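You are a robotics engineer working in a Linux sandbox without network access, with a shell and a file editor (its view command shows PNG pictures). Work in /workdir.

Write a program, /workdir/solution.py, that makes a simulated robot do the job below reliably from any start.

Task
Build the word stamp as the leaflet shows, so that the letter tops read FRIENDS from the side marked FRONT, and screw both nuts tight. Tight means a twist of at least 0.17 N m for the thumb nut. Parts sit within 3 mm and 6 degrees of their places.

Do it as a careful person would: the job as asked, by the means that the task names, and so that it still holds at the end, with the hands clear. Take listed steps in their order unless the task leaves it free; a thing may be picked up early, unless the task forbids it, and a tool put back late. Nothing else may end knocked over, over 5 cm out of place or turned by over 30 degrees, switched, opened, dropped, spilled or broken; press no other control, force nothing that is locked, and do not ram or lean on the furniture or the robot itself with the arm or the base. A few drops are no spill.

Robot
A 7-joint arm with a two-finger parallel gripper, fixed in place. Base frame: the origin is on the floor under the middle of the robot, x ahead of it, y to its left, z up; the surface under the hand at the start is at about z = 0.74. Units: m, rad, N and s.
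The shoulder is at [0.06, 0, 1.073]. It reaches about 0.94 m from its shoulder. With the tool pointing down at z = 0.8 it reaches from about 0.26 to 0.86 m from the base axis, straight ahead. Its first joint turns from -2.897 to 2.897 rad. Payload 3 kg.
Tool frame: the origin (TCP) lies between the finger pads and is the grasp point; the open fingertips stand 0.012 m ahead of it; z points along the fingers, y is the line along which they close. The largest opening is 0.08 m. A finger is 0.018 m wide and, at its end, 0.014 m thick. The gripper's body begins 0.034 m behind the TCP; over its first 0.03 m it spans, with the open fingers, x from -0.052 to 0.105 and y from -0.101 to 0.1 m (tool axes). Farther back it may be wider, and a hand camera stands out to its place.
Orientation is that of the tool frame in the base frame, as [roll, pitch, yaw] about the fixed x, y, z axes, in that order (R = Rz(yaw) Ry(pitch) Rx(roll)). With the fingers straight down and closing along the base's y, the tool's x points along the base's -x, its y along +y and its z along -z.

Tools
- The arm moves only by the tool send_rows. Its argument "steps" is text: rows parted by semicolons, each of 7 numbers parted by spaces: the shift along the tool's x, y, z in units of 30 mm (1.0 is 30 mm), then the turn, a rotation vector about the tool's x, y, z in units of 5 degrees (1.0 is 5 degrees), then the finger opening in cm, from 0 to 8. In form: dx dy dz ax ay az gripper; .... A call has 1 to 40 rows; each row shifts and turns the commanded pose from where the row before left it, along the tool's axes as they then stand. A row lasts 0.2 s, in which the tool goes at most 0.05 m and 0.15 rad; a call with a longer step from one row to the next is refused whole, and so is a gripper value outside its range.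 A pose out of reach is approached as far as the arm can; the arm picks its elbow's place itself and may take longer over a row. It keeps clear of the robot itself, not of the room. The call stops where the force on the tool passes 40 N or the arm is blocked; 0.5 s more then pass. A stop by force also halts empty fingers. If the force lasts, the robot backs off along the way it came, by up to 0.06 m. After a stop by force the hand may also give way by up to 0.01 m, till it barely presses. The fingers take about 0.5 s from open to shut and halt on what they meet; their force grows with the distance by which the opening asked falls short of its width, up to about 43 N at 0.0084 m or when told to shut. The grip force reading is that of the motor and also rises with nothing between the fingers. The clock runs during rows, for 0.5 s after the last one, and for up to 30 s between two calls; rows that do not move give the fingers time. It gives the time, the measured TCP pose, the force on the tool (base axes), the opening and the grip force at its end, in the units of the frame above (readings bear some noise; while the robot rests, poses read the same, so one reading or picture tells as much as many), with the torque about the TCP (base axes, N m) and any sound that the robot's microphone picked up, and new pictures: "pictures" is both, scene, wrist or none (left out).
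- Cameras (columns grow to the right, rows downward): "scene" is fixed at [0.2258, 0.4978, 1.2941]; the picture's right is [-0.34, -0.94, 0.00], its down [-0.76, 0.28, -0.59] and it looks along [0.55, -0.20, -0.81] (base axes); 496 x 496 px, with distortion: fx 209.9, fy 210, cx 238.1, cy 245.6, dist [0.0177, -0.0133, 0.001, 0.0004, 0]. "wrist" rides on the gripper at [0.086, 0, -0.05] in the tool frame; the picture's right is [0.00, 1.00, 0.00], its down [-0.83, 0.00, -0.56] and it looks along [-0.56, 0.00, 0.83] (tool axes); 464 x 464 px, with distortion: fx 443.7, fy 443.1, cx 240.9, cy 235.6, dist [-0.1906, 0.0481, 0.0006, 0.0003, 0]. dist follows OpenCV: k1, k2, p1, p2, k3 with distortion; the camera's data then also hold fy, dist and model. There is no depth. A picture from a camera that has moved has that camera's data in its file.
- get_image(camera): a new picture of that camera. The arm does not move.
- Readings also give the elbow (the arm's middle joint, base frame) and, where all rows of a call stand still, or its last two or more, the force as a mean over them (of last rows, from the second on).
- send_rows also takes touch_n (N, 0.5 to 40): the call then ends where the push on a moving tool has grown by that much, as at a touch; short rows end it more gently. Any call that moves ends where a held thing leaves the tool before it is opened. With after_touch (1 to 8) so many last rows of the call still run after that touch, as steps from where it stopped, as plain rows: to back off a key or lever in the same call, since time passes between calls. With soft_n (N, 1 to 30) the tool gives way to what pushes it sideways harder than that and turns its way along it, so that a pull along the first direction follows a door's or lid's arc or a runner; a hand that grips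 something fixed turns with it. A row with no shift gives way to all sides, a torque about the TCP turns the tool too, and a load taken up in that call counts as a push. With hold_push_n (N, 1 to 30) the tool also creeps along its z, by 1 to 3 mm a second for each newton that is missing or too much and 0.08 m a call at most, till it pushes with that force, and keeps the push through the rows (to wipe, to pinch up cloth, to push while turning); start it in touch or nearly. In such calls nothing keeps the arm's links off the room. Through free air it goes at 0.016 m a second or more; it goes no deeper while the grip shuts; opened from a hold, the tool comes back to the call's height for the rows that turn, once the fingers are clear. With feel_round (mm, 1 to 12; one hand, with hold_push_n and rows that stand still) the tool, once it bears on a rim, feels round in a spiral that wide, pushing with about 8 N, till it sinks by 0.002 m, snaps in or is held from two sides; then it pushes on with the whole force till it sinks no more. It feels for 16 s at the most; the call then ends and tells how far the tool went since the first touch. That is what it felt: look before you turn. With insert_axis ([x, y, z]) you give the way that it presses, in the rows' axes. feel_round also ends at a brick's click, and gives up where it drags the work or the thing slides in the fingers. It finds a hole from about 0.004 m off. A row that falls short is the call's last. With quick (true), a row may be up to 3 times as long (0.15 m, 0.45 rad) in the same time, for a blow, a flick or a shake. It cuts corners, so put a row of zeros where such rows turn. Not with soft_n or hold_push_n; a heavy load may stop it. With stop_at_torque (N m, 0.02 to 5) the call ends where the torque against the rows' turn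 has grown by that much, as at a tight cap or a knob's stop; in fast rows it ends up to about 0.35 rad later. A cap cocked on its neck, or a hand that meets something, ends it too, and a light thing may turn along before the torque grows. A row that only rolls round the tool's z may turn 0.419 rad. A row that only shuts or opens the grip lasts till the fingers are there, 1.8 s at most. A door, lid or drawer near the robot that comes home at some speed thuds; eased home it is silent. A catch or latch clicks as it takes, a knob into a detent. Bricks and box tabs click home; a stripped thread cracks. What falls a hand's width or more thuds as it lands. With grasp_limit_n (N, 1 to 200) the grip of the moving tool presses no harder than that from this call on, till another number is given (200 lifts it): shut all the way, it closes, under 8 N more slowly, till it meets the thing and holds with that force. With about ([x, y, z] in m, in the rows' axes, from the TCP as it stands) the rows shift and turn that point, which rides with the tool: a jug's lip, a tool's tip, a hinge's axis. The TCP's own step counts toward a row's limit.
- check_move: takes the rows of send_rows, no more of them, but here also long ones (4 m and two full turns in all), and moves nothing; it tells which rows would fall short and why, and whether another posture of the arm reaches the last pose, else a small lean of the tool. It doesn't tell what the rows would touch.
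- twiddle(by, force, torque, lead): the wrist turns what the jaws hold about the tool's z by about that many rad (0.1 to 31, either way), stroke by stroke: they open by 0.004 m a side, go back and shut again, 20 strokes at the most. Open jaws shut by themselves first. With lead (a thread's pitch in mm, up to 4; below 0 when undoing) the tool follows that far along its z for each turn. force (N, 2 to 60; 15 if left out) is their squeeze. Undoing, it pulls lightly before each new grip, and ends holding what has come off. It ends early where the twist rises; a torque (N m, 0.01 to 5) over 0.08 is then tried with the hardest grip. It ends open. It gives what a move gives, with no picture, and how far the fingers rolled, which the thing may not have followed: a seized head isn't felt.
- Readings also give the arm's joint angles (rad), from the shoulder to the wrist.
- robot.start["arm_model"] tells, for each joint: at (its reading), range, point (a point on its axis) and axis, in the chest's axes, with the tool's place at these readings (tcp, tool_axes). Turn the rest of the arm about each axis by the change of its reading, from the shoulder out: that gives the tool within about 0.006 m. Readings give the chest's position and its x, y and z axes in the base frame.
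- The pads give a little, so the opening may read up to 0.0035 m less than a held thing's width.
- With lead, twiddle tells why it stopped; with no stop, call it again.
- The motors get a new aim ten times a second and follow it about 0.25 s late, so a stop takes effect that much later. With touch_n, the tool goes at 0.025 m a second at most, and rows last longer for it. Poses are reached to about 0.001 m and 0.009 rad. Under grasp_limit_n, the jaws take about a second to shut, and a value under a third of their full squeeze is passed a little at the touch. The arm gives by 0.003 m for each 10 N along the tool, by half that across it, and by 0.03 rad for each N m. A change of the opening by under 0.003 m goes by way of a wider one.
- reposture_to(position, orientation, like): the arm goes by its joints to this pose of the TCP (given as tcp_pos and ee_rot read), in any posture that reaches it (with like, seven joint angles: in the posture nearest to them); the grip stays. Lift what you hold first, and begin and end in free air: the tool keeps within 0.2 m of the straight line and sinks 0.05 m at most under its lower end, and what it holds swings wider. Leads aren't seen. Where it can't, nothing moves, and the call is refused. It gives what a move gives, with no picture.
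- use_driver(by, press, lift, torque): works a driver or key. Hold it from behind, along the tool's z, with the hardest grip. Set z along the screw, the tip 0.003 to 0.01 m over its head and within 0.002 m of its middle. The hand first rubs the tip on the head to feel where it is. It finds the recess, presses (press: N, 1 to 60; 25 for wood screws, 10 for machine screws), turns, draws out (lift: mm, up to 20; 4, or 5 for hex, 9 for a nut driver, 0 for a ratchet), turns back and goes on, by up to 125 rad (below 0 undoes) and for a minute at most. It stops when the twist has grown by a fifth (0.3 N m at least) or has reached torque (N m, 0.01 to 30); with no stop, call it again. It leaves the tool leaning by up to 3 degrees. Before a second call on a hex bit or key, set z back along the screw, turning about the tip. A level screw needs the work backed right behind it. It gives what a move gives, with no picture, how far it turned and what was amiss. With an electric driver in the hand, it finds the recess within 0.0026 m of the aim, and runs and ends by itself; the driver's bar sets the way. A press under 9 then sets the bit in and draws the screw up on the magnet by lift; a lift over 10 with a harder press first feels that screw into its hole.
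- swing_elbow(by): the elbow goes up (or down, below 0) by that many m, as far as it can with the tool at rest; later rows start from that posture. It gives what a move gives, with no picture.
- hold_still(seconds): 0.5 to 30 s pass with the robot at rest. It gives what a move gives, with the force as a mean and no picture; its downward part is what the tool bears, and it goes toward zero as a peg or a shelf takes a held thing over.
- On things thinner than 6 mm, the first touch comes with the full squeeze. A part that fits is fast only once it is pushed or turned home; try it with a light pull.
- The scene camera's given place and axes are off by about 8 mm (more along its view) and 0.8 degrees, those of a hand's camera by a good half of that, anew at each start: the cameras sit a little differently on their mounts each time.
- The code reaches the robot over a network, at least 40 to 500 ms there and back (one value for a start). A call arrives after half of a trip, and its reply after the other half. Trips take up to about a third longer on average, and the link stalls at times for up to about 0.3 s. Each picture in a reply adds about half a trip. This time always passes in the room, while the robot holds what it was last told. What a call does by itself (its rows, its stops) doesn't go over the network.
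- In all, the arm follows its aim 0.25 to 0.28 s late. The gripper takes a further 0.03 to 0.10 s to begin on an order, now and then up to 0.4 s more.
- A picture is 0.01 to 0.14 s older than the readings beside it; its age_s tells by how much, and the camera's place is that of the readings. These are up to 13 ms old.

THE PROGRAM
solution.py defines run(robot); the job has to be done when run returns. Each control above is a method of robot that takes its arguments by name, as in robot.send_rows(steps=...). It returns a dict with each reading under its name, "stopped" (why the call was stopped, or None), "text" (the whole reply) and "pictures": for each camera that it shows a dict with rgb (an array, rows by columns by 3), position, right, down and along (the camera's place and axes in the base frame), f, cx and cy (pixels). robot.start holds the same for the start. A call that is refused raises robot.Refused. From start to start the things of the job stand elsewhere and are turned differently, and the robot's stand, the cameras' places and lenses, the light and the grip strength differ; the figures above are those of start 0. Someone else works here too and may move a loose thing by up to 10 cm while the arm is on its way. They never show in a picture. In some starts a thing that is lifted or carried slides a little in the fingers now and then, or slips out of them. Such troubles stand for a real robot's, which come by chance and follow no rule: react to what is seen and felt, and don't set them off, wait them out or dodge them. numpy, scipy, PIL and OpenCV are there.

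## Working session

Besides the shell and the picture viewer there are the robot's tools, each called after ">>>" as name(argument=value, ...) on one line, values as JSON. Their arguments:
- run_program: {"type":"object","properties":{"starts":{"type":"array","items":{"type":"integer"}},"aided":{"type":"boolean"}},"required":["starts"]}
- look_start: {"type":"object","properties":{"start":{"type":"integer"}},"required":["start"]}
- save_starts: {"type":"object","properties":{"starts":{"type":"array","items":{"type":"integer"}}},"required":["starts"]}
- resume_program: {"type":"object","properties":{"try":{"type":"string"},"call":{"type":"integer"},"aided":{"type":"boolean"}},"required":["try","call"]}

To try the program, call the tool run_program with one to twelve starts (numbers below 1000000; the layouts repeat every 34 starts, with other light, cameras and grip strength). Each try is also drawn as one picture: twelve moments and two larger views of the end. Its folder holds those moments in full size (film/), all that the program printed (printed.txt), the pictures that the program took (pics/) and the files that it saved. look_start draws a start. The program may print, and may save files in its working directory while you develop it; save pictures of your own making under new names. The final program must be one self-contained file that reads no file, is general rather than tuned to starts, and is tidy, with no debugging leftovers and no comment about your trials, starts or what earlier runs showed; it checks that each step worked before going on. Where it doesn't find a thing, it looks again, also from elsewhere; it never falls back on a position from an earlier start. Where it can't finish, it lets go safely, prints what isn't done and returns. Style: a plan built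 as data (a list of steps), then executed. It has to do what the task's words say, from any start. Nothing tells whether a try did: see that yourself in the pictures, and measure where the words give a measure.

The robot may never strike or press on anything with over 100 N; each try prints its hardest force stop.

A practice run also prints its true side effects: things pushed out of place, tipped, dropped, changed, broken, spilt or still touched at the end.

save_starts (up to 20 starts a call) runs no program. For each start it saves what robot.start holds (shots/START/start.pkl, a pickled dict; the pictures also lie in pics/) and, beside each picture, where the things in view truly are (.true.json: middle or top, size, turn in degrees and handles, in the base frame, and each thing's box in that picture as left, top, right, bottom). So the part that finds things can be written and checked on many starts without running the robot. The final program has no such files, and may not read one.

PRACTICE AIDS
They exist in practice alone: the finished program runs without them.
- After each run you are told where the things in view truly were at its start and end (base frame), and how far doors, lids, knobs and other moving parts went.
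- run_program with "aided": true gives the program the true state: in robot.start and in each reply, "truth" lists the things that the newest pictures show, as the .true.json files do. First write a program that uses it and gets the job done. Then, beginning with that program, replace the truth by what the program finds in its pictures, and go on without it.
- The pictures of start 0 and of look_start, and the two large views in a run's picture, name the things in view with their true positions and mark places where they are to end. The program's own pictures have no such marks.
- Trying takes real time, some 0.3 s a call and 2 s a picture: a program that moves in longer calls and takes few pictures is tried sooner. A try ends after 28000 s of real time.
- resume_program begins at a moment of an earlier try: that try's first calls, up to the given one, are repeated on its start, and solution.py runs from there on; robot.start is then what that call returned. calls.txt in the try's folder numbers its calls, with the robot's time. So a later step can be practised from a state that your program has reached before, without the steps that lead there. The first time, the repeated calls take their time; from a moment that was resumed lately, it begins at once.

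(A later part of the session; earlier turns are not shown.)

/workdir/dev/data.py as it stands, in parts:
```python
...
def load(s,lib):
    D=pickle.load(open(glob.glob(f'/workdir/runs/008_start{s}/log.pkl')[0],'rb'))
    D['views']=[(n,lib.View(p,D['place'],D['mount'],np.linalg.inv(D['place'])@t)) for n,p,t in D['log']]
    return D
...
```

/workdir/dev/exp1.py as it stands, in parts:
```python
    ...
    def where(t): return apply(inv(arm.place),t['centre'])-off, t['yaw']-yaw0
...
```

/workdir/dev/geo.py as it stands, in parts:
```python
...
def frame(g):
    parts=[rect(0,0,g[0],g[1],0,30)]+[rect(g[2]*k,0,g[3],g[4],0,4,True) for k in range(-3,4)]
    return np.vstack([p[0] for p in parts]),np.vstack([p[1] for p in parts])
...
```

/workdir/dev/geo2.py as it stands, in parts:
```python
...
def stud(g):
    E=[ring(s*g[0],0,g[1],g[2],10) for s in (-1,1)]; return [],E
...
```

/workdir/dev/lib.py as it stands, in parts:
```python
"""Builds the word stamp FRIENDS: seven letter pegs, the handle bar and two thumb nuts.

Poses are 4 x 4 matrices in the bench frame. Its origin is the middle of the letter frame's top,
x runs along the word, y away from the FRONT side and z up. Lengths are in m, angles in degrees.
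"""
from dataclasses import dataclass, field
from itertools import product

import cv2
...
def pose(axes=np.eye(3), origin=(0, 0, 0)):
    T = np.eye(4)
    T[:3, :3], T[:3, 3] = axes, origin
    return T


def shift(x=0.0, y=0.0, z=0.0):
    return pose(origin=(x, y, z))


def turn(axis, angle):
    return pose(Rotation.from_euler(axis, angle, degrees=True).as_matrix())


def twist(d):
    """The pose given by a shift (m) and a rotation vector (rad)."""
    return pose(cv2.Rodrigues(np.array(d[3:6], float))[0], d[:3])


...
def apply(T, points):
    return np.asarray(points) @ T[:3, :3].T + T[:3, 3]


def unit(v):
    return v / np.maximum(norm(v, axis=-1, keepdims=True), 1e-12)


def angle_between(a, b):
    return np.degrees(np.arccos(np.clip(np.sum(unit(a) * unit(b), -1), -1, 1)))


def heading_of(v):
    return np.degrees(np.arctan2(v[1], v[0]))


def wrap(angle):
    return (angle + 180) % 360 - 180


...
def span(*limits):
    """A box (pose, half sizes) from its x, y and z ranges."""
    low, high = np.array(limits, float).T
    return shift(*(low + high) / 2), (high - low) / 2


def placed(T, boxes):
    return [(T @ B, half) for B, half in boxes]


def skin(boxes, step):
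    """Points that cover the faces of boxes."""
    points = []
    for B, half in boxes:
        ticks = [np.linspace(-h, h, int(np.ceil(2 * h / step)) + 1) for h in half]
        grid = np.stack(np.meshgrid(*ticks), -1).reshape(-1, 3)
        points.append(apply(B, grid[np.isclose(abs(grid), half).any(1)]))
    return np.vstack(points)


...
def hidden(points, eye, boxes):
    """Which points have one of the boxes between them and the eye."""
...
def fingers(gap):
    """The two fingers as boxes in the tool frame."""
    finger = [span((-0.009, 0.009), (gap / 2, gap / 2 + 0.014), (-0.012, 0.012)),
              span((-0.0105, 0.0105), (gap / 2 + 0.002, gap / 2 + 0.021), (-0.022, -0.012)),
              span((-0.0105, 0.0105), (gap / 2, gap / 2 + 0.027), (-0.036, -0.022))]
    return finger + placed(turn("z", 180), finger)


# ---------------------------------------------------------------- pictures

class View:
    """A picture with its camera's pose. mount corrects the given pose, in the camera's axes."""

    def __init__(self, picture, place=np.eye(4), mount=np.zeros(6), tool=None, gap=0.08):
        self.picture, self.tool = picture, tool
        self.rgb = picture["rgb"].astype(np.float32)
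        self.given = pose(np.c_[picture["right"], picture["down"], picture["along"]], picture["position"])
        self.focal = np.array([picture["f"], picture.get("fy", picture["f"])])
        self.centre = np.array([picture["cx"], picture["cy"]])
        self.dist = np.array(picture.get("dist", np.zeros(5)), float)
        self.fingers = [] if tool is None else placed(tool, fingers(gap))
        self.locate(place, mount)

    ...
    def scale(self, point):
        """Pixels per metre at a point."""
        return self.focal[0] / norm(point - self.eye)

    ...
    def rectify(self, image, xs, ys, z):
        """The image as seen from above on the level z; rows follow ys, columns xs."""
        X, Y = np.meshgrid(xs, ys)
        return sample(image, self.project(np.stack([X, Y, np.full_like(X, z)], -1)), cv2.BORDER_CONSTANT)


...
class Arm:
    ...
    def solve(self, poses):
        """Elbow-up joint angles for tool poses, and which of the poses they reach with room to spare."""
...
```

View /workdir/dev/a.png

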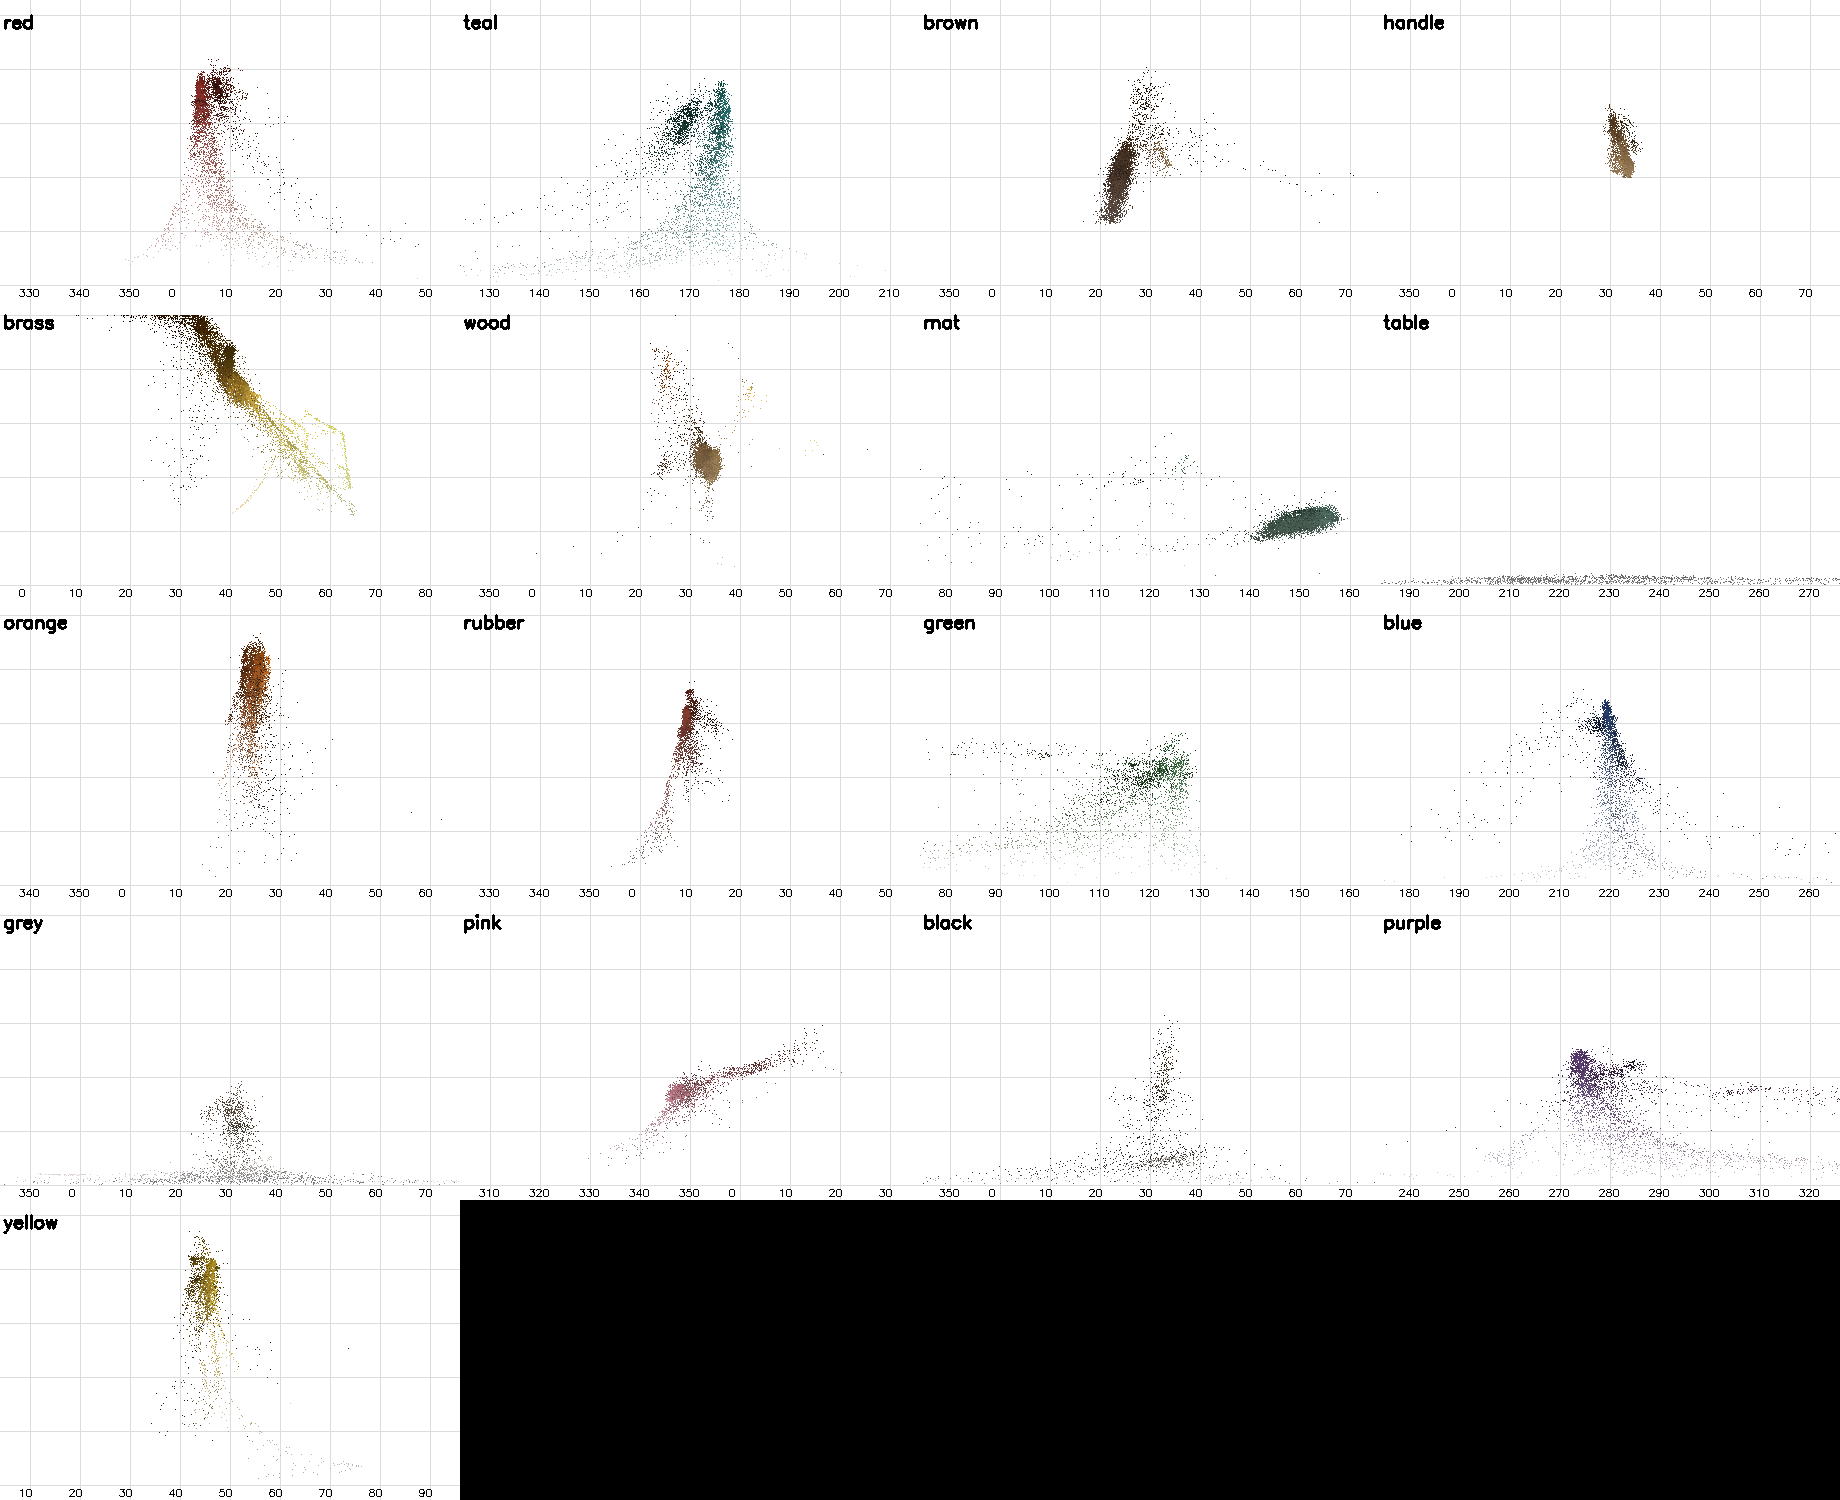

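```bash
cd /workdir; cat > dev/wall.py <<'E'
import sys,pickle; sys.path.insert(0,'/workdir/dev')
import lib,data
from lib import *
ims=[]
for s in data.STARTS:
    D=data.load(s,lib); P=D['place']
    d=pickle.load(open(f'shots/{s%34}/start.pkl','rb'))
    v=View(d['pictures']['scene'],P)
    xs=np.arange(-0.8,0.9,0.0037); ys=np.arange(0.6,-0.6,-0.0037)
    im=v.rectify(v.rgb,xs,ys,-0.039)[...,::-1].astype(np.uint8).copy()
    for x in np.arange(-0.6,0.81,0.2): cv2.line(im,(int((x+0.8)/0.0037),0),(int((x+0.8)/0.0037),8),(0,255,255)); cv2.putText(im,f'{x:.1f}',(int((x+0.8)/0.0037)-10,20),0,0.35,(0,255,255))
    for y in np.arange(-0.4,0.5,0.2): cv2.putText(im,f'{y:.1f}',(0,int((0.6-y)/0.0037)+4),0,0.35,(0,255,255))
    b=apply(inv(P),[0,0,0]); cv2.circle(im,(int((b[0]+0.8)/0.0037),int((0.6-b[1])/0.0037)),4,(0,0,255),-1)
    cv2.putText(im,f'{s} {heading_of(P[:,0]):.0f}',(30,40),0,0.5,(0,255,255)); ims.append(im)
    print(s,b.round(2),P[2,3].round(4),D['truth']['letter frame']['centre'][2])
cv2.imwrite('dev/a.png',np.vstack([np.hstack(ims[i:i+4]) for i in (0,4)]))
E
python dev/wall.py
```

```text
8 [-0.23 -0.62 -0.78] 0.7783 0.794
10 [-0.28 -0.72 -0.78] 0.7803 0.794
38 [-0.23 -0.62 -0.78] 0.7794 0.794
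45 [-0.28 -0.67 -0.78] 0.7784 0.794
49 [-0.23 -0.62 -0.78] 0.7783 0.794
51 [-0.18 -0.62 -0.78] 0.7787 0.794
52 [-0.23 -0.62 -0.78] 0.7787 0.794
56 [-0.13 -0.67 -0.78] 0.7769 0.794
```

View /workdir/dev/a.png

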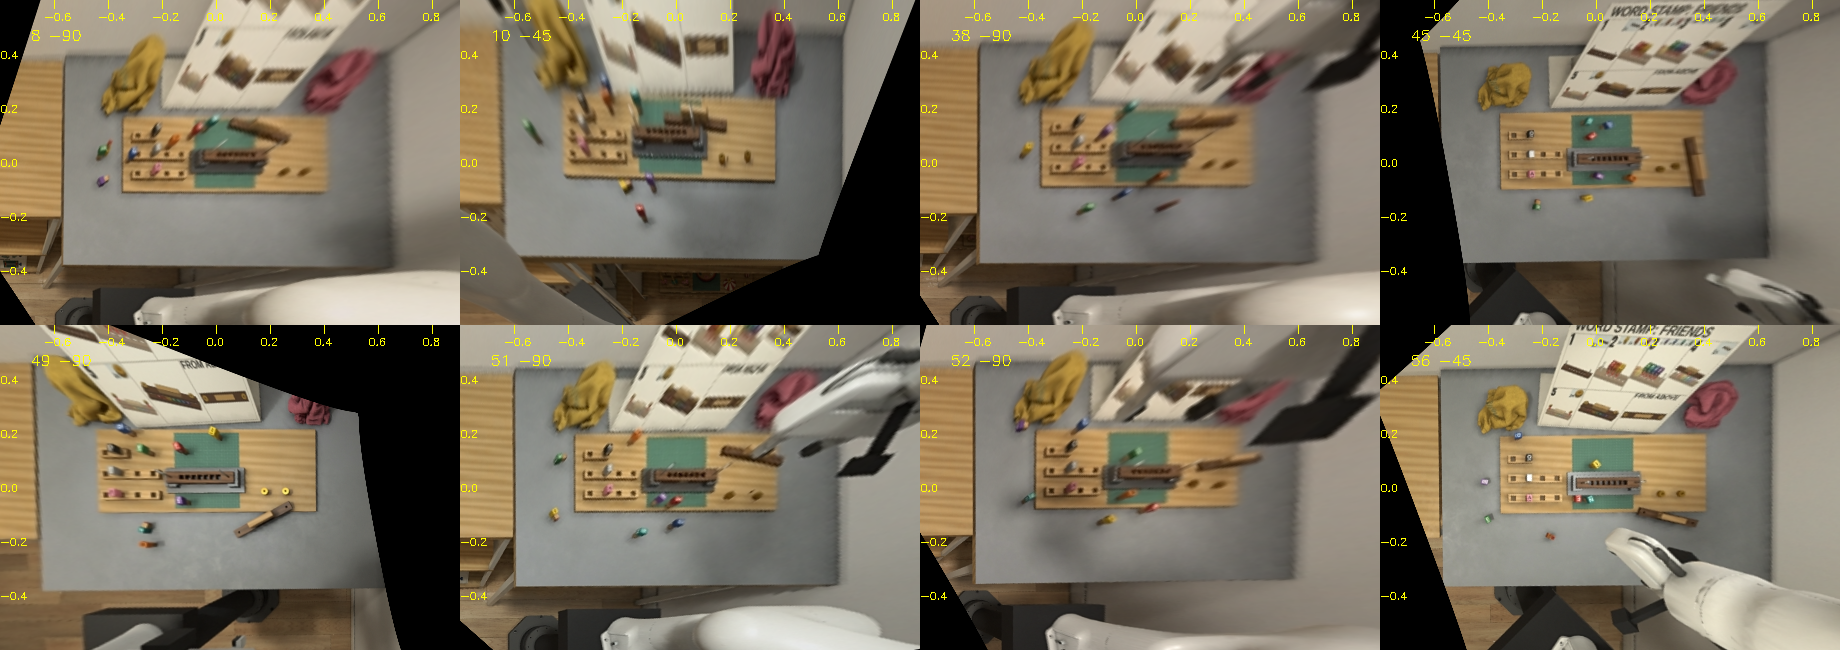

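```bash
cd /workdir; cat > src/b_kit.py <<'E'
# ---------------------------------------------------------------- the kit and the hand

@dataclass
class Prism:
    """An upright piece of a thing: its paint, its outline (counterclockwise) and its lower and upper level."""
    paint: str
    outline: np.ndarray
    low: float
    high: float
    hole: bool = False

    def ring(self, z):
        return np.c_[self.outline, np.full(len(self.outline), z)]

    @cached_property
    def corners(self):
        return np.vstack([self.ring(self.low), self.ring(self.high)])

    @cached_property
    def box(self):
        return span(*zip(self.corners.min(0), self.corners.max(0)))

    def edges(self, eye, step):
        """Points on the edges that face the eye, their tangents, and which lie on the silhouette."""
        top, bottom = self.ring(self.high), self.ring(self.low)
        side = np.roll(top, -1, 0) - top
        facing = np.sum(np.cross(side, [0, 0, 1]) * (eye - top), 1) > 0
        if self.high == self.low:
            lines = [(top, side, np.full(len(top), eye[2] > self.high), False)]
        else:
            before = np.roll(facing, 1)
            creased = ~(facing & before) | (len(top) == 4)
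            lines = [(top, side, facing, eye[2] > self.high), (bottom, side, facing, eye[2] < self.low),
                     (bottom, top - bottom, facing & creased, before & creased)]
        starts, ways = (np.vstack([line[k] for line in lines]) for k in (0, 1))
        faces = np.concatenate([one.astype(int) + other for _, _, one, other in lines])
        counts = np.where(faces > 0, np.clip(norm(ways, axis=1) / step, 1, 60), 0).astype(int)
        line = np.repeat(np.arange(len(counts)), counts)
        share = (np.arange(len(line)) - (counts.cumsum() - counts)[line] + 1) / (counts[line] + 1)
        return starts[line] + share[:, None] * ways[line], unit(ways[line]), faces[line] == 1


def block(paint, half_x, half_y, low, high, at=(0, 0), hole=False):
    return Prism(paint, np.array([(1, 1), (-1, 1), (-1, -1), (1, -1)]) * (half_x, half_y) + at, low, high, hole)


def disc(paint, radius, low, high, at=(0, 0), hole=False):
    angles = np.radians(np.arange(0, 360, 12 if radius > 0.005 else 22.5))
    return Prism(paint, radius * np.c_[np.cos(angles), np.sin(angles)] + at, low, high, hole)


@dataclass(eq=False)
class Part:
    """A loose part. Its first piece is the one it is known by; its first rest is the upright one."""
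    name: str
    pieces: list
    rests: list
    letter: str = ""
    pose: np.ndarray = None
    fitted: bool = False

    @property
    def shape(self):
        return [piece.box for piece in self.pieces if not piece.hole]

    @property
    def middle(self):
        return self.pieces[0].box[0][:3, 3]

    @property
    def length(self):
        return 2 * self.pieces[0].box[1][0]

    def boxes(self):
        return placed(self.pose, self.shape)


BOARD_Z, TABLE_Z = -0.030, -0.039
SOCKET_PITCH, STUD_X, STUD_TOP = 0.0195, 0.092, 0.045
PEG_TOP, PEG_LENGTH, BAR_TOP, NUT_HEIGHT = 0.018, 0.0368, 0.028, 0.015
WORD = dict(zip("FRIENDS", ("red", "orange", "yellow", "green", "teal", "blue", "purple")))


def make_peg(letter):
    pieces = [block(WORD[letter], 0.0087, 0.0119, -0.0177, 0), block("wood", 0.00725, 0.00725, -0.035, -0.0177),
              block("rubber", 0.00645, 0.00645, -PEG_LENGTH, -0.035)]
    return Part(f"peg {letter}", pieces, [np.eye(4), turn("x", 180), turn("y", 90), turn("x", 90), turn("x", 73)], letter)


def make_bar():
    pieces = [block("brown", 0.108, 0.014, 0, 0.01), block("wood", 0.044, 0.0098, 0.01, 0.031),
              *[disc("brown", 0.0034, 0.01, 0.01, (x, 0), True) for x in (-STUD_X, STUD_X)]]
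    return Part("handle bar", pieces, [np.eye(4)])


def make_nut(name):
    pieces = [disc("brass", 0.0108, -0.01, 0), disc("brass", 0.006, -NUT_HEIGHT, -0.01), disc("brass", 0.0031, 0, 0, hole=True)]
    return Part(name, pieces, [np.eye(4), turn("x", 180), turn("x", 90), turn("x", 45)])


FRAME = block("brown", 0.108, 0.018, -0.014, 0)
SOCKETS = [block("brown", 0.00765, 0.00765, 0, 0, (k * SOCKET_PITCH, 0), True) for k in range(-3, 4)]
STUDS = [disc("steel", 0.003, 0, STUD_TOP, (x, 0)) for x in (-STUD_X, STUD_X)]
PLATE = block("steel", 0.13, 0.042, BOARD_Z, -0.022)
MAT = block("mat", 0.11, 0.128, BOARD_Z, BOARD_Z, (0, 0.035))
BOARD = span((-0.37, 0.37), (-0.105, 0.175), (TABLE_Z - 0.02, BOARD_Z))
TABLE = span((-2, 2), (-2, 2), (TABLE_Z - 0.2, TABLE_Z))
WALLS = [span((0.57, 0.8), (-2, 2), (-1, 1)), span((-2, 2), (0.41, 0.6), (-1, 1))]
CLAMP = span((-0.118, 0.118), (-0.028, 0.028), (BOARD_Z, -0.004))
RACKS = [span((-0.345, end), (y - 0.016, y + 0.016), (BOARD_Z, -0.018))
         for y, end in ((-0.05, -0.15), (0.02, -0.15), (0.09, -0.254))]
RACK_SLOTS = [(x, y) for y, n in ((-0.05, 4), (0.02, 4), (0.09, 2)) for x in -0.326 + 0.0522 * np.arange(n)]
PINS = [span((x - 0.002, x + 0.002), (-0.042, -0.038), (BOARD_Z, -0.019)) for x in (0.20, 0.27)]
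FIXTURES = [FRAME.box, PLATE.box, CLAMP, *[stud.box for stud in STUDS], *RACKS, *PINS]

# The hand, in the tool frame.
CAMERA = pose([[0, -0.828, -0.56], [1, 0, 0], [0, -0.56, 0.828]], (0.086, 0, -0.05))
HAND_BODY = skin([span((-0.022, 0.022), (-0.102, 0.102), (-0.06, -0.034)),
                  span((-0.032, 0.032), (-0.102, 0.102), (-0.16, -0.06)),
                  span((-0.053, -0.03), (-0.025, 0.025), (-0.095, -0.047)),
                  (CAMERA @ shift(z=-0.011), np.array([0.02, 0.014, 0.013]))], 0.006)
HAND_NECK = skin([span((-0.047, 0.047), (-0.047, 0.047), (-0.29, -0.1))], 0.02)


def fingers(gap):
    """The two fingers as boxes in the tool frame."""
    finger = [span((-0.009, 0.009), (gap / 2, gap / 2 + 0.014), (-0.012, 0.012)),
              span((-0.0105, 0.0105), (gap / 2 + 0.002, gap / 2 + 0.021), (-0.022, -0.012)),
              span((-0.0105, 0.0105), (gap / 2, gap / 2 + 0.027), (-0.036, -0.022))]
    return finger + placed(turn("z", 180), finger)


def floor_under(point):
    """The level of the board or the table under a point."""
    return BOARD_Z if np.all(abs(point - BOARD[0][:3, 3])[:2] < BOARD[1][:2]) else TABLE_Z


E
cat > src/c_view.py <<'E'
# ---------------------------------------------------------------- pictures

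# Each paint's ranges of hue (degrees) and saturation, under white light.
PAINTS = {
    "red": [(-7, 14, 0.25, 1)], "orange": [(18, 29.5, 0.64, 1)], "yellow": [(40.5, 52, 0.45, 1)],
    "green": [(100, 135, 0.22, 1)], "teal": [(162, 188, 0.25, 1)], "blue": [(205, 232, 0.18, 1)],
    "purple": [(260, 305, 0.15, 1)], "rubber": [(-2, 18, 0.35, 1)], "wood": [(29, 39, 0.33, 0.7)],
    "brown": [(15, 28.5, 0.15, 0.62)], "brass": [(31, 47, 0.68, 1), (42, 68, 0.25, 1)],
    "mat": [(136, 162, 0.13, 0.4)], "steel": [(-360, 360, -1, 0.12)], "paper": [(30, 75, 0.055, 0.24)],
}


class View:
    """A picture with its camera's pose. mount corrects the given pose, in the camera's axes."""

    def __init__(self, picture, place=np.eye(4), mount=np.zeros(6), white=np.ones(3), hand=np.eye(4), gap=None):
        self.picture, self.paints = picture, {}
        self.rgb = (picture["rgb"] / white).astype(np.float32)
        self.given = pose(np.c_[picture["right"], picture["down"], picture["along"]], picture["position"])
        self.focal = np.array([picture["f"], picture.get("fy", picture["f"])])
        self.centre = np.array([picture["cx"], picture["cy"]])
        self.dist = np.array(picture.get("dist", np.zeros(5)), float)
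        self.hand, self.gap = hand, gap
        self.locate(place, mount)

    def locate(self, place, mount):
        self.place, self.pose = place, inv(place) @ self.given @ twist(mount)
        self.eye = self.pose[:3, 3]
        return self

    @property
    def fingers(self):
        return [] if self.gap is None else swollen(placed(inv(self.place) @ self.hand, fingers(self.gap)), 0.001)

    def project(self, points):
        d = (np.asarray(points) - self.eye) @ self.pose[:3, :3]
        depth = np.maximum(d[..., 2], 1e-3)
        x, y = d[..., 0] / depth, d[..., 1] / depth
        k1, k2, p1, p2, k3 = self.dist
        r = np.minimum(x * x + y * y, 3.0)
        gain = 1 + r * (k1 + r * (k2 + r * k3))
        bent = [x * gain + 2 * p1 * x * y + p2 * (r + 2 * x * x), y * gain + p1 * (r + 2 * y * y) + 2 * p2 * x * y]
        return np.clip(np.stack(bent, -1) * self.focal + self.centre, -2000, 2000)

    def ray(self, pixel):
        flat = (np.array(pixel, float) - self.centre) / self.focal
        x, y = cv2.undistortPoints(flat.reshape(1, 1, 2), np.eye(3), self.dist).ravel()
        return unit(self.pose[:3, :3] @ [x, y, 1])

    def scale(self, point):
        """Pixels per metre at a point."""
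        return self.focal[0] / norm(point - self.eye)

    def inside(self, pixels, margin=4):
        return np.all((pixels > margin) & (pixels < np.array(self.rgb.shape[1::-1]) - margin), -1)

    def rectify(self, image, xs, ys, z):
        """The image as seen from above on the level z; rows follow ys, columns xs."""
        X, Y = np.meshgrid(xs, ys)
        return sample(image, self.project(np.stack([X, Y, np.full_like(X, z)], -1)), cv2.BORDER_CONSTANT)

    @cached_property
    def hsv(self):
        return cv2.cvtColor(cv2.GaussianBlur(self.rgb, (0, 0), 0.7) / 255, cv2.COLOR_RGB2HSV).transpose(2, 0, 1)

    @cached_property
    def clear(self):
        """1 where the fingers don't cover the picture."""
        mask = np.ones(self.rgb.shape[:2], np.float32)
        for box in self.fingers:
            fill(mask, self.project(skin([box], 1.0)), 0)
        return mask

    def painted(self, paint, near=None):
        """How much each pixel looks like a paint, from 0 to 1. Print on a thing at near is painted over."""
        size = 1 if near is None else 2 * int(0.0017 * self.scale(near)) + 3
        if (paint, size) not in self.paints:
            hue, saturation, value = self.hsv
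            match = np.zeros_like(hue)
            for first, last, pale, deep in PAINTS[paint]:
                inside = np.minimum(((last - first) / 2 - abs(wrap(hue - (first + last) / 2))) / 3,
                                    np.minimum(saturation - pale, deep + 0.05 * (deep == 1) - saturation) / 0.08)
                match = np.maximum(match, np.clip(np.minimum(inside + 0.5, value / 0.05 - 1), 0, 1))
            kernel = cv2.getStructuringElement(cv2.MORPH_ELLIPSE, (size, size))
            self.paints[paint, size] = cv2.morphologyEx(match * self.clear, cv2.MORPH_CLOSE, kernel)
        return self.paints[paint, size]


def white_point(views):
    """The light's tint, from the grey table."""
    pixels = np.vstack([view.picture["rgb"][::4, ::4].reshape(-1, 3) for view in views]).astype(float)
    high, low = pixels.max(1), pixels.min(1)
    grey = pixels[(low > 0.8 * high) & (high > 60) & (high < 225)]
    return np.median(grey / grey.mean(1, keepdims=True), 0)


def fill(image, pixels, value):
    cv2.fillConvexPoly(image, cv2.convexHull(np.round(pixels * 8).astype(np.int32)), value, shift=3)


def sample(image, pixels, border=cv2.BORDER_REPLICATE):
    grid = pixels.astype(np.float32).reshape(len(pixels), -1, 2)
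    values = cv2.remap(image, grid, None, cv2.INTER_LINEAR, borderMode=border)
    return values.reshape(pixels.shape[:-1] + image.shape[2:])


# ---------------------------------------------------------------- fitting a known shape to pictures

def visible_edges(view, pieces, T, blockers):
    """For each piece of a thing at T: its edge points in sight, their pixels, the picture's way out of the
    piece at each, and which of them lie on its silhouette."""
    eye, blockers = apply(inv(T), view.eye), placed(inv(T), list(blockers) + view.fingers)
    for piece in pieces:
        middle = piece.box[0][:3, 3]
        points, tangents, rim = piece.edges(eye, 5 / view.scale(apply(T, middle)))
        solids = [other.box for other in pieces if other is not piece and other.high > other.low]
        pixels = view.project(apply(T, points))
        keep = view.inside(pixels) & ~hidden(points, eye, solids + blockers)
        if keep.any():
            across = unit(view.project(apply(T, points + 1e-4 * tangents)) - pixels)[:, ::-1] * [1, -1]
            outward = np.sum(across * (view.project(apply(T, points + 0.01 * (points - middle))) - pixels), 1)
            across *= np.where((outward < 0) != piece.hole, -1, 1)[:, None]
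            yield piece, points[keep], pixels[keep], across[keep], rim[keep]


def find_steps(image, pixels, across, reach, falling):
    """Near each pixel, the offset of the image's steepest fall (or change), and its height."""
    offsets = np.arange(-reach - 1, reach + 1.01, 0.5)
    line = pixels[:, None] + offsets[:, None] * across[:, None]
    profile = sum(sample(image, line + k * (across[:, ::-1] * [1, -1])[:, None]) for k in (-1, 0, 1)) / 3
    steps, offsets = profile[:, :-4] - profile[:, 4:], offsets[2:-2]
    steps = steps if falling else norm(steps, axis=-1)
    rows, i = np.arange(len(steps)), (steps * np.exp(-0.5 * (offsets / reach) ** 2)).argmax(1)
    inner = np.clip(i, 1, len(offsets) - 2)
    a, b, c = (steps[rows, inner + k] for k in (-1, 0, 1))
    return offsets[inner] + 0.5 * np.clip(0.5 * (a - c) / np.minimum(a - 2 * b + c, -1e-6), -1, 1), b * (i == inner)


def edge_marks(view, pieces, T, blockers, reach):
    """Pairs a thing's edge points with edges in the picture: over a wide reach with the ends of its paint,
    over a narrow one with any change of colour. Gives points, pixels and directions, and the points' count."""
    marks, count = [np.zeros((0, 7))], 0
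    for piece, points, pixels, across, rim in visible_edges(view, pieces, T, blockers):
        if reach > 3:
            offset, height = find_steps(paint_of(view, piece, T), pixels, across, reach, True)
            use = rim & (height > 0.25)
        else:
            offset, height = find_steps(view.rgb, pixels, across, reach, False)
            use = height > 7
        marks.append(np.c_[points, pixels + offset[:, None] * across, across][use])
        count += len(points)
    return np.vstack(marks), count


def paint_of(view, piece, T):
    return view.painted(piece.paint, T[:3, 3] if piece.paint in WORD.values() else None)


def misses(view, T, marks):
    """How far, in pixels, the marked points of a thing at T lie off their edges."""
    return np.sum((view.project(apply(T, marks[:, :3])) - marks[:, 3:5]) * marks[:, 5:], 1)


def robust_fit(residuals, spreads, tolerance, start):
    """The parameters, each with its expected spread about 0, that suit the residuals best."""
    spreads = np.maximum(spreads, 1e-9)
    d = start / spreads
    base = residuals(start) / tolerance
    J = np.stack([(residuals((d + 1e-3 * e) * spreads) / tolerance - base) / 1e-3 for e in np.eye(len(d))], 1)
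    step = np.zeros(len(d))
    for slack in (16, 8, 4, 2, 1, 1, 1, 1):
        weighed = J.T / (1 + (base + J @ step) ** 2 / slack)
        step = -np.linalg.solve(weighed @ J + np.eye(len(d)), weighed @ base + d)
    return (d + step) * spreads


def refine(views, pieces, T, spreads, blockers=(), reaches=(10, 7, 4, 2.5, 2), axes=np.eye(3)):
    """Moves a thing from T till its edges meet those in the views; gives its pose and the share of edges met.
    spreads are its expected shifts (m) and turns (rad) along and about the axes."""
    pivot, d = pose(axes, apply(T, pieces[0].box[0][:3, 3])), np.zeros(6)

    def moved(d):
        return pivot @ twist(d) @ inv(pivot) @ T

    def residuals(d):
        trial = moved(d)
        return np.concatenate([misses(view, trial, m) for view, m in zip(views, marks)])

    for reach in reaches:
        marks, counts = zip(*[edge_marks(view, pieces, moved(d), blockers, reach) for view in views])
        d = robust_fit(residuals, spreads, 0.3 * reach, d)
    return moved(d), np.sum(abs(residuals(d)) < 1.2) / max(sum(counts), 1)


def slide_onto_paint(view, pieces, T, reach, blockers=()):
    """Shifts a thing level, by up to reach, to where its silhouette best meets the ends of its paint."""
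    step = max(2 / view.scale(T[:3, 3]), reach / 12)
    ticks = np.arange(-reach, reach + step / 2, step)
    moves = np.stack(np.meshgrid(ticks, ticks, [0.0]), -1).reshape(-1, 1, 3)
    score = -norm(moves[:, 0], axis=1) / reach
    for piece, points, _, across, rim in visible_edges(view, pieces, T, blockers):
        if rim.any():
            paint, pixels = paint_of(view, piece, T), view.project(apply(T, points[rim]) + moves)
            fall = sample(paint, pixels - 3 * across[rim]) - sample(paint, pixels + 3 * across[rim])
            score += np.sum(fall * view.inside(pixels), 1)
    return shift(*moves[score.argmax(), 0]) @ T


def agreement(view, pieces, T):
    """The area (m2) of a thing at T that shows the right paint less that which doesn't, and the whole area."""
    height = apply(inv(T), view.eye)[2]
    pieces = sorted((p for p in pieces if not p.hole or height > p.high), key=lambda p: -abs(height - (p.low + p.high) / 2))
    hulls = [view.project(apply(T, piece.corners)) for piece in pieces]
    size = view.rgb.shape[1::-1]
    low, high = np.clip(np.vstack(hulls).min(0), 0, size).astype(int), np.clip(np.vstack(hulls).max(0) + 2, 0, size).astype(int)
    if min(high - low) < 1:
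        return np.zeros(2)
    window = np.s_[low[1]:high[1], low[0]:high[0]]
    labels, sums = np.zeros((high - low)[::-1], np.uint8), np.zeros(2)
    for k, hull in enumerate(hulls, 1):
        fill(labels, hull - low, k)
    labels[view.clear[window] == 0] = 0
    for k, piece in enumerate(pieces, 1):
        if not piece.hole:
            paint = paint_of(view, piece, T)[window][labels == k]
            weight = {"wood": 0.4, "rubber": 1.5}.get(piece.paint, 1.0)
            sums += weight * np.array([2 * paint.sum() - paint.size, paint.size])
    return sums / view.scale(T[:3, 3]) ** 2


E
python - <<'E'
import re
s=open('/workdir/src/a_base.py').read()
s=s.replace("from dataclasses import dataclass, field\n","from dataclasses import dataclass\nfrom functools import cached_property\n")
s=s.replace('''def skin(boxes, step):''','''def swollen(boxes, margin):
    return [(B, half + margin) for B, half in boxes]


def skin(boxes, step):''')
s=s.replace("np.ceil(2 * h / step)) + 1","np.ceil(2 * h / step)) + 1")
open('/workdir/src/a_base.py','w').write(s)
E
cat > src/d_find.py <<'E'
# ---------------------------------------------------------------- finding things

CELL = 0.003
MAP_X, MAP_Y = np.arange(-0.6, 0.6, CELL), np.arange(-0.39, 0.42, CELL)
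MAP = np.stack(np.meshgrid(MAP_X, MAP_Y, [0.0]), -1)[:, :, 0]


def over(points, box, margin=0.0):
    """Which points lie over or under a box."""
    return np.all(abs(apply(inv(box[0]), points))[..., :2] < box[1][:2] + margin, -1)


def sightings(part, views, taken):
    """Rough poses where the views show the part's paint in a patch of its size, the likeliest first.
    The boxes in taken are left out."""
    main, long = part.pieces[0], part.length > 0.1
    seen = np.max([view.rectify(paint_of(view, main, np.eye(4)), MAP_X, MAP_Y, -0.022 if long else -0.012)
                   for view in views], 0)
    seen[np.any([over(MAP, box) for box in taken], 0)] = 0
    ticks = np.arange(-1, 1.001, 1 / round((part.length / 2 + 0.03) / CELL))
    grid = np.stack(np.meshgrid(ticks, ticks, [0.0]), -1)[:, :, 0] * (len(ticks) // 2) * CELL
    yaws, scores = np.arange(0, 180, 3 if long else 45), []
    for yaw in yaws:
        local = apply(turn("z", -yaw), grid)
        inside = over(local, main.box) & ~(long & (abs(local[..., 0]) < 0.045))
        around = over(local, main.box, 0.012 if long else 0.022) & ~over(local, main.box, 0.004 if long else 0.012)
        scores.append(cv2.filter2D(seen, -1, inside / inside.sum() - 1.5 * around / around.sum()))
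    best, found = np.max(scores, 0), []
    while best.max() > 0.25 and len(found) < 4:
        i = np.unravel_index(best.argmax(), best.shape)
        level = floor_under(MAP[i]) + (0.005 if long else 0.018)
        found.append(shift(*MAP[i][:2], level) @ turn("z", yaws[np.argmax([s[i] for s in scores])]) @ shift(*-part.middle))
        best[norm(MAP - MAP[i], axis=-1) < 0.012 + part.length / 2] = 0
    return found


def patch_ray(view, part, near):
    """The ray to the middle of the patch of a part's paint near a point, or None."""
    paint, scale = paint_of(view, part.pieces[0], shift(*near)), view.scale(near)
    solid = cv2.morphologyEx(np.uint8(paint > 0.5), cv2.MORPH_OPEN, np.ones((int(0.002 * scale) + 1,) * 2, np.uint8))
    solid = cv2.morphologyEx(solid, cv2.MORPH_CLOSE, np.ones((int(0.003 * scale) + 1,) * 2, np.uint8))
    best = (0.05, None)
    for contour in cv2.findContours(solid, cv2.RETR_EXTERNAL, cv2.CHAIN_APPROX_SIMPLE)[0]:
        moments = cv2.moments(cv2.convexHull(contour))
        area = moments["m00"] / scale ** 2 / 0.0005
        if area > 0.15:
            middle = np.array([moments["m10"], moments["m01"]]) / moments["m00"]
            weight = min(area, 1 / area) * np.exp(-0.5 * (norm(middle - view.project(near)) / scale / 0.02) ** 2)
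            best = max(best, (weight, view.ray(middle)), key=lambda b: b[0])
    return best[1]


def lettering(views, part, T):
    """How well the top of a peg at T shows its letter and underline, from -1 to 1; None if it is out of sight."""
    ink = np.zeros((200, 200), np.uint8)
    cv2.putText(ink, part.letter, (30, 160), cv2.FONT_HERSHEY_SIMPLEX, 5, 255, 19)
    x, y, width, height = cv2.boundingRect(ink)
    half = 5 if part.letter == "I" else 22
    template = np.zeros((88, 62), np.float32)
    template[12:64, 31 - half:31 + half] = cv2.resize(ink[y:y + height, x:x + width], (2 * half, 52))
    template[73:80, 7:55] = 255
    template = cv2.GaussianBlur(template, (0, 0), 2.5) * (-1 if part.pieces[0].paint in ("orange", "yellow") else 1)
    face = apply(T, np.stack(np.meshgrid(np.arange(-30.5, 31), np.arange(43.5, -44, -1), [0.0]), -1)[:, :, 0] * 0.00025)
    scores = []
    for view in views:
        pixels = view.project(face)
        if angle_between(view.eye - T[:3, 3], T[:3, 2]) < 72 and view.inside(pixels, 0).all():
            patch = sample(view.rgb.sum(-1), pixels)
            scores.append(cv2.matchTemplate(patch, template[3:-3, 3:-3], cv2.TM_CCOEFF_NORMED).max())
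    return max(scores, default=None)


def judge(views, part, T):
    """Turns a peg at T to the way its letter reads. Gives the pose and its merit, in m2 of matching paint."""
    merit = sum(agreement(view, part.pieces, T)[0] for view in views) / len(views)
    if part.letter and lettering(views, part, T) is not None:
        reading, T = max(((lettering(views, part, U), U) for U in (T, T @ turn("z", 180))), key=lambda r: r[0])
        merit += 0.0003 * (reading - 0.35)
    return T, merit


def recognise(views, part, rough, blockers):
    """The pose of a part near a rough one, from views of several sides; None if they don't show it."""
    near = apply(rough, part.middle)
    if part.length > 0.1:
        trials = [slide_onto_paint(view, part.pieces, rough @ turn("z", a), 0.015) for view in views for a in (-2, 2)]
    else:
        rays = [(view.eye, way) for view in views if (way := patch_ray(view, part, near)) is not None]
        if len(rays) < 2:
            return None
        crosses = [np.eye(3) - np.outer(way, way) for _, way in rays]
        near = np.linalg.solve(sum(crosses) + 0.01 * np.eye(3), sum(c @ r[0] for c, r in zip(crosses, rays)) + 0.01 * near)
        trials = []
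        for rest in part.rests:
            poses = [shift(*near) @ turn("z", yaw) @ rest @ shift(*-part.middle) for yaw in range(0, 360, 12)]
            merits = np.array([sum(agreement(view, part.pieces, T)[0] for view in views) for T in poses])
            peaks = [k for k in np.argsort(-merits) if merits[k] >= max(merits[k - 1], merits[(k + 1) % len(poses)])]
            trials += [poses[k] for k in peaks[:3]]
    best = (-np.inf, None, 0)
    for trial in trials:
        T, share = refine(views, part.pieces, trial, [0.006] * 3 + [0.03, 0.03, 0.1], blockers)
        T, merit = judge(views, part, T)
        lowest = min(apply(T, piece.corners)[:, 2].min() for piece in part.pieces) - floor_under(apply(T, part.middle))
        merit += 0.0004 * share - 0.02 * max(-lowest - 0.003, 0) - 0.01 * np.clip(lowest - 0.003, 0, 0.006)
        best = max(best, (merit, T, share), key=lambda b: b[0])
    recognise.last = best
    return best[1] if shows(views, part, best[1], best[2]) else None


def shows(views, part, T, share):
    """Whether paint, edges and letter in the views bear out a part's pose."""
    matching, whole = sum(agreement(view, part.pieces, T) for view in views)
    reading = lettering(views, part, T) if part.letter else None
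    shows.last = (matching / max(whole, 1e-9), share, reading)
    return matching > 0.3 * whole > 0 and share > 0.35 and (reading is None or reading > 0.4)


E
cat > dev/mk.sh <<'E'
cd /workdir; cat src/*.py > dev/lib.py
E
cat > dev/data.py <<'E'
import sys,pickle,time,glob; sys.path.insert(0,'/workdir/dev')
import numpy as np, cv2
np.set_printoptions(suppress=True,linewidth=200)
def load(s,lib):
    D=pickle.load(open(glob.glob(f'/workdir/runs/008_start{s}/log.pkl')[0],'rb'))
    w=lib.white_point([lib.View(p) for n,p,t in D['log'] if n=='survey']); D['white']=w
    D['views']=[(n,lib.View(p,D['place'],D['mount'],w,t,0.08)) for n,p,t in D['log']]
    return D
STARTS=(8,10,38,45,49,51,52,56)
def draw(lib,v,pieces,T,half=0.035,size=230,text='',centre=None):
    c=v.project(lib.apply(T,pieces[0].box[0][:3,3]) if centre is None else centre); r=half*v.scale(T[:3,3]); k=size/2/r
    M=np.array([[k,0,size/2-k*c[0]],[0,k,size/2-k*c[1]]])
    im=cv2.warpAffine(np.clip(v.rgb[...,::-1],0,255).astype(np.uint8),M,(size,size),flags=cv2.INTER_CUBIC)
    for piece,pts,px,ac,rim in lib.visible_edges(v,pieces,T,[]):
        for p in px: cv2.circle(im,tuple((M@[*p,1]).round().astype(int).tolist()),1,(255,255,0),-1)
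    cv2.putText(im,text,(2,12),0,0.4,(0,255,255),1)
    return im
def sheet(ims,cols,out='/workdir/dev/a.png'):
    ims=list(ims)
    while len(ims)%cols: ims.append(ims[0]*0)
    cv2.imwrite(out,np.vstack([np.hstack(ims[i:i+cols]) for i in range(0,len(ims),cols)]))
E
cat > dev/t_rec.py <<'E'
import sys,time; sys.path.insert(0,'/workdir/dev')
import lib,data
from lib import *
L={v:k for k,v in WORD.items()}; ims=[]
for s in data.STARTS:
    D=data.load(s,lib); P=inv(D['place']); y0=heading_of(D['place'][:,0])
    survey=[v for n,v in D['views'] if n=='survey']
    off=apply(P,D['truth']['letter frame']['centre'])-[0,0,0.0155]
    for k,t in D['truth'].items():
        c=k.split()[0]
        part=make_peg(L[c]) if c in L and 'peg' in k else make_bar() if c=='handle' else make_nut('n') if c=='thumb' else None
        if part is None: continue
        p=apply(P,t['centre'])-off; t0=time.time()
        si=sightings(part,survey,[swollen([FRAME.box],0.006)[0],span((-.27,.27),(.2,.6),(0,1))])
        e=[norm((apply(T,part.middle)-p)[:2])*1e3 for T in si]; i=int(np.argmin(e)) if e else -1
        msg=f'{s} {c} t{t["tilt"]} rank {i}/{len(e)} e{e[i] if e else -1:.0f}'
        vs=[v for n,v in D['views'] if n==k]
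        if len(vs)==2 and e:
            T=recognise(vs,part,si[i],[]); ok=T is not None; T=recognise.last[1]
            cen=apply(T,(0,0,-0.0184) if part.letter else (0,0,0.016))
            msg+=f' ok{int(ok)} err{((cen-p)*1e3).round(1)} tilt{angle_between(T[:3,2],np.array([0,0,1])):.0f} dyaw{wrap(heading_of(T[:,0])+y0-t["yaw"]):.0f} {np.round([x or 0 for x in shows.last],2)} {time.time()-t0:.1f}s'
            if t['tilt'] or not ok: ims+=[data.draw(lib,v,part.pieces,T,0.035 if part.letter else 0.12,text=f'{s} {c}') for v in vs]
        if len(vs)==2 or i!=0 and c!='thumb' or i>1 or e[i]>12: print(msg)
data.sheet(ims[:32],8)
E
sh dev/mk.sh; python dev/t_rec.py
```

```text
8 orange t0 rank 0/3 e3 ok1 err[ 0.2  0.3 -0. ] tilt1 dyaw-0 [0.85 0.88 0.91] 2.6s
8 yellow t180 rank 0/4 e19 ok1 err[ 0.2  0.5 -0.3] tilt180 dyaw0 [0.57 0.78 0.  ] 2.6s
8 green t0 rank 0/1 e3 ok1 err[-0.2 -0.5  0.5] tilt0 dyaw1 [0.77 0.8  0.85] 2.8s
8 purple t90 rank 0/1 e10 ok1 err[ 0.3  0.1 -0.5] tilt90 dyaw94 [0.76 0.79 0.  ] 2.3s
8 handle t0 rank 0/4 e1 ok1 err[ 0.2 -0.3 -0.3] tilt1 dyaw-180 [0.72 0.9  0.  ] 2.1s
10 orange t0 rank 0/3 e10 ok1 err[ 0.2 -0.5  0.5] tilt2 dyaw-0 [0.91 0.9  0.92] 2.6s
10 yellow t90 rank 0/4 e15 ok1 err[ 0.2 -0.8 -0.1] tilt92 dyaw-13 [0.72 0.71 0.  ] 2.7s
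10 blue t0 rank 0/2 e12
10 handle t0 rank 0/3 e1 ok1 err[ 0.6  0.  -0.4] tilt1 dyaw-0 [0.66 0.88 0.  ] 1.9s
10 thumb t0 rank 2/4 e5
38 red t180 rank 1/4 e7 ok1 err[0.3 0.1 0.1] tilt179 dyaw-179 [0.75 0.81 0.  ] 2.6s
38 orange t0 rank 0/3 e2 ok1 err[-0.3 -0.4  0. ] tilt1 dyaw1 [0.51 0.79 0.92] 2.5s
38 yellow t0 rank 0/4 e2 ok1 err[ 0.3 -0.1 -0.5] tilt0 dyaw0 [0.8  0.89 0.94] 2.7s
38 green t0 rank 0/1 e3 ok1 err[-0.2 -0.4 -0.5] tilt0 dyaw-1 [0.8  0.8  0.87] 2.6s
38 teal t0 rank 0/1 e4 ok1 err[-0.6  0.1 -0.9] tilt1 dyaw0 [0.7  0.83 0.91] 2.4s
38 purple t0 rank 0/2 e11 ok0 err[-8.7  6.5  7. ] tilt88 dyaw1 [0.25 0.43 0.  ] 2.4s
38 handle t0 rank 0/4 e2 ok1 err[-0.1 -0.3  0.2] tilt1 dyaw-1 [0.72 0.8  0.  ] 2.0s
38 thumb t0 rank 2/4 e2
45 red t0 rank 0/4 e5 ok1 err[-0.  -0.1 -0.4] tilt0 dyaw-1 [0.83 0.9  0.86] 2.8s
45 orange t0 rank 0/2 e7 ok1 err[-0.5  0.4 -0.4] tilt1 dyaw1 [0.81 0.91 0.91] 2.4s
45 yellow t0 rank 2/4 e4 ok1 err[ 0.1  0.3 -0.8] tilt0 dyaw-1 [0.83 0.92 0.9 ] 2.6s
45 green t73 rank 0/1 e8 ok1 err[ 0.  -0.4 -0.5] tilt74 dyaw-1 [0.79 0.88 0.87] 2.3s
45 teal t0 rank 0/1 e8 ok1 err[ 0.1  0.2 -0.7] tilt0 dyaw1 [0.74 0.89 0.87] 2.1s
45 handle t0 rank 0/4 e2 ok1 err[-0.3  0.3 -0.3] tilt1 dyaw-1 [0.79 0.74 0.  ] 1.9s
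49 orange t0 rank 0/1 e3 ok1 err[-0.3  0.2  0.4] tilt1 dyaw-1 [0.72 0.91 0.92] 2.2s
49 yellow t0 rank 0/4 e2 ok1 err[-0.1  0.2 -0.1] tilt0 dyaw-0 [0.9  0.93 0.9 ] 2.5s
49 teal t90 rank 0/2 e13 ok1 err[ 0.3  0.4 -0.3] tilt90 dyaw-180 [0.65 0.88 0.  ] 2.2s
49 handle t6 rank 0/4 e2 ok1 err[-0.2  0.1 -0. ] tilt4 dyaw-0 [0.85 0.72 0.  ] 1.9s
49 thumb t0 rank 2/4 e3
51 red t0 rank 0/4 e1 ok1 err[-0.1  0.2  1.1] tilt1 dyaw-1 [0.81 0.94 0.84] 2.8s
51 orange t0 rank 0/3 e5 ok1 err[-0.1 -0.   0. ] tilt0 dyaw1 [0.84 0.94 0.92] 2.7s
51 yellow t90 rank 0/4 e8 ok1 err[ 0.2 -0.1  0.1] tilt90 dyaw-0 [0.82 0.85 0.61] 2.4s
51 green t90 rank 1/2 e10 ok1 err[ 0.2  0.1 -0.6] tilt90 dyaw0 [0.64 0.82 0.86] 2.5s
51 teal t0 rank 0/1 e1 ok1 err[ 0.4 -0.1  0.7] tilt1 dyaw0 [0.47 0.87 0.9 ] 2.5s
51 handle t0 rank 0/4 e2 ok1 err[ 0.1 -0.   0.1] tilt0 dyaw-0 [0.72 0.84 0.  ] 2.0s
52 orange t0 rank 0/3 e0 ok1 err[ 0.2 -0.   0.2] tilt0 dyaw1 [0.72 0.93 0.91] 2.4s
52 yellow t0 rank 2/4 e5 ok1 err[-0.2  0.1 -0.6] tilt0 dyaw1 [0.82 0.93 0.91] 2.5s
52 purple t83 rank 1/2 e12 ok1 err[-0.4 -1.  -2.2] tilt85 dyaw33 [0.6  0.64 0.  ] 2.4s
52 handle t0 rank 0/4 e1 ok1 err[-0.1  0.3 -0.7] tilt1 dyaw-180 [0.74 0.9  0.  ] 1.8s
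56 red t0 rank 0/4 e7 ok1 err[ 0.8  1.2 -0.8] tilt0 dyaw1 [0.86 0.77 0.89] 2.6s
56 orange t180 rank 0/1 e14 ok0 err[ 86.  136.5   8.2] tilt0 dyaw-61 [0.86 0.77 0.89] 0.3s
56 yellow t0 rank 0/4 e6 ok1 err[0.3 0.6 0.5] tilt1 dyaw-1 [0.83 0.84 0.87] 2.5s
56 handle t9 rank 0/4 e1 ok1 err[0.3 0.3 0.3] tilt8 dyaw-0 [0.83 0.84 0.  ] 1.9s
56 thumb t0 rank 2/4 e3
```

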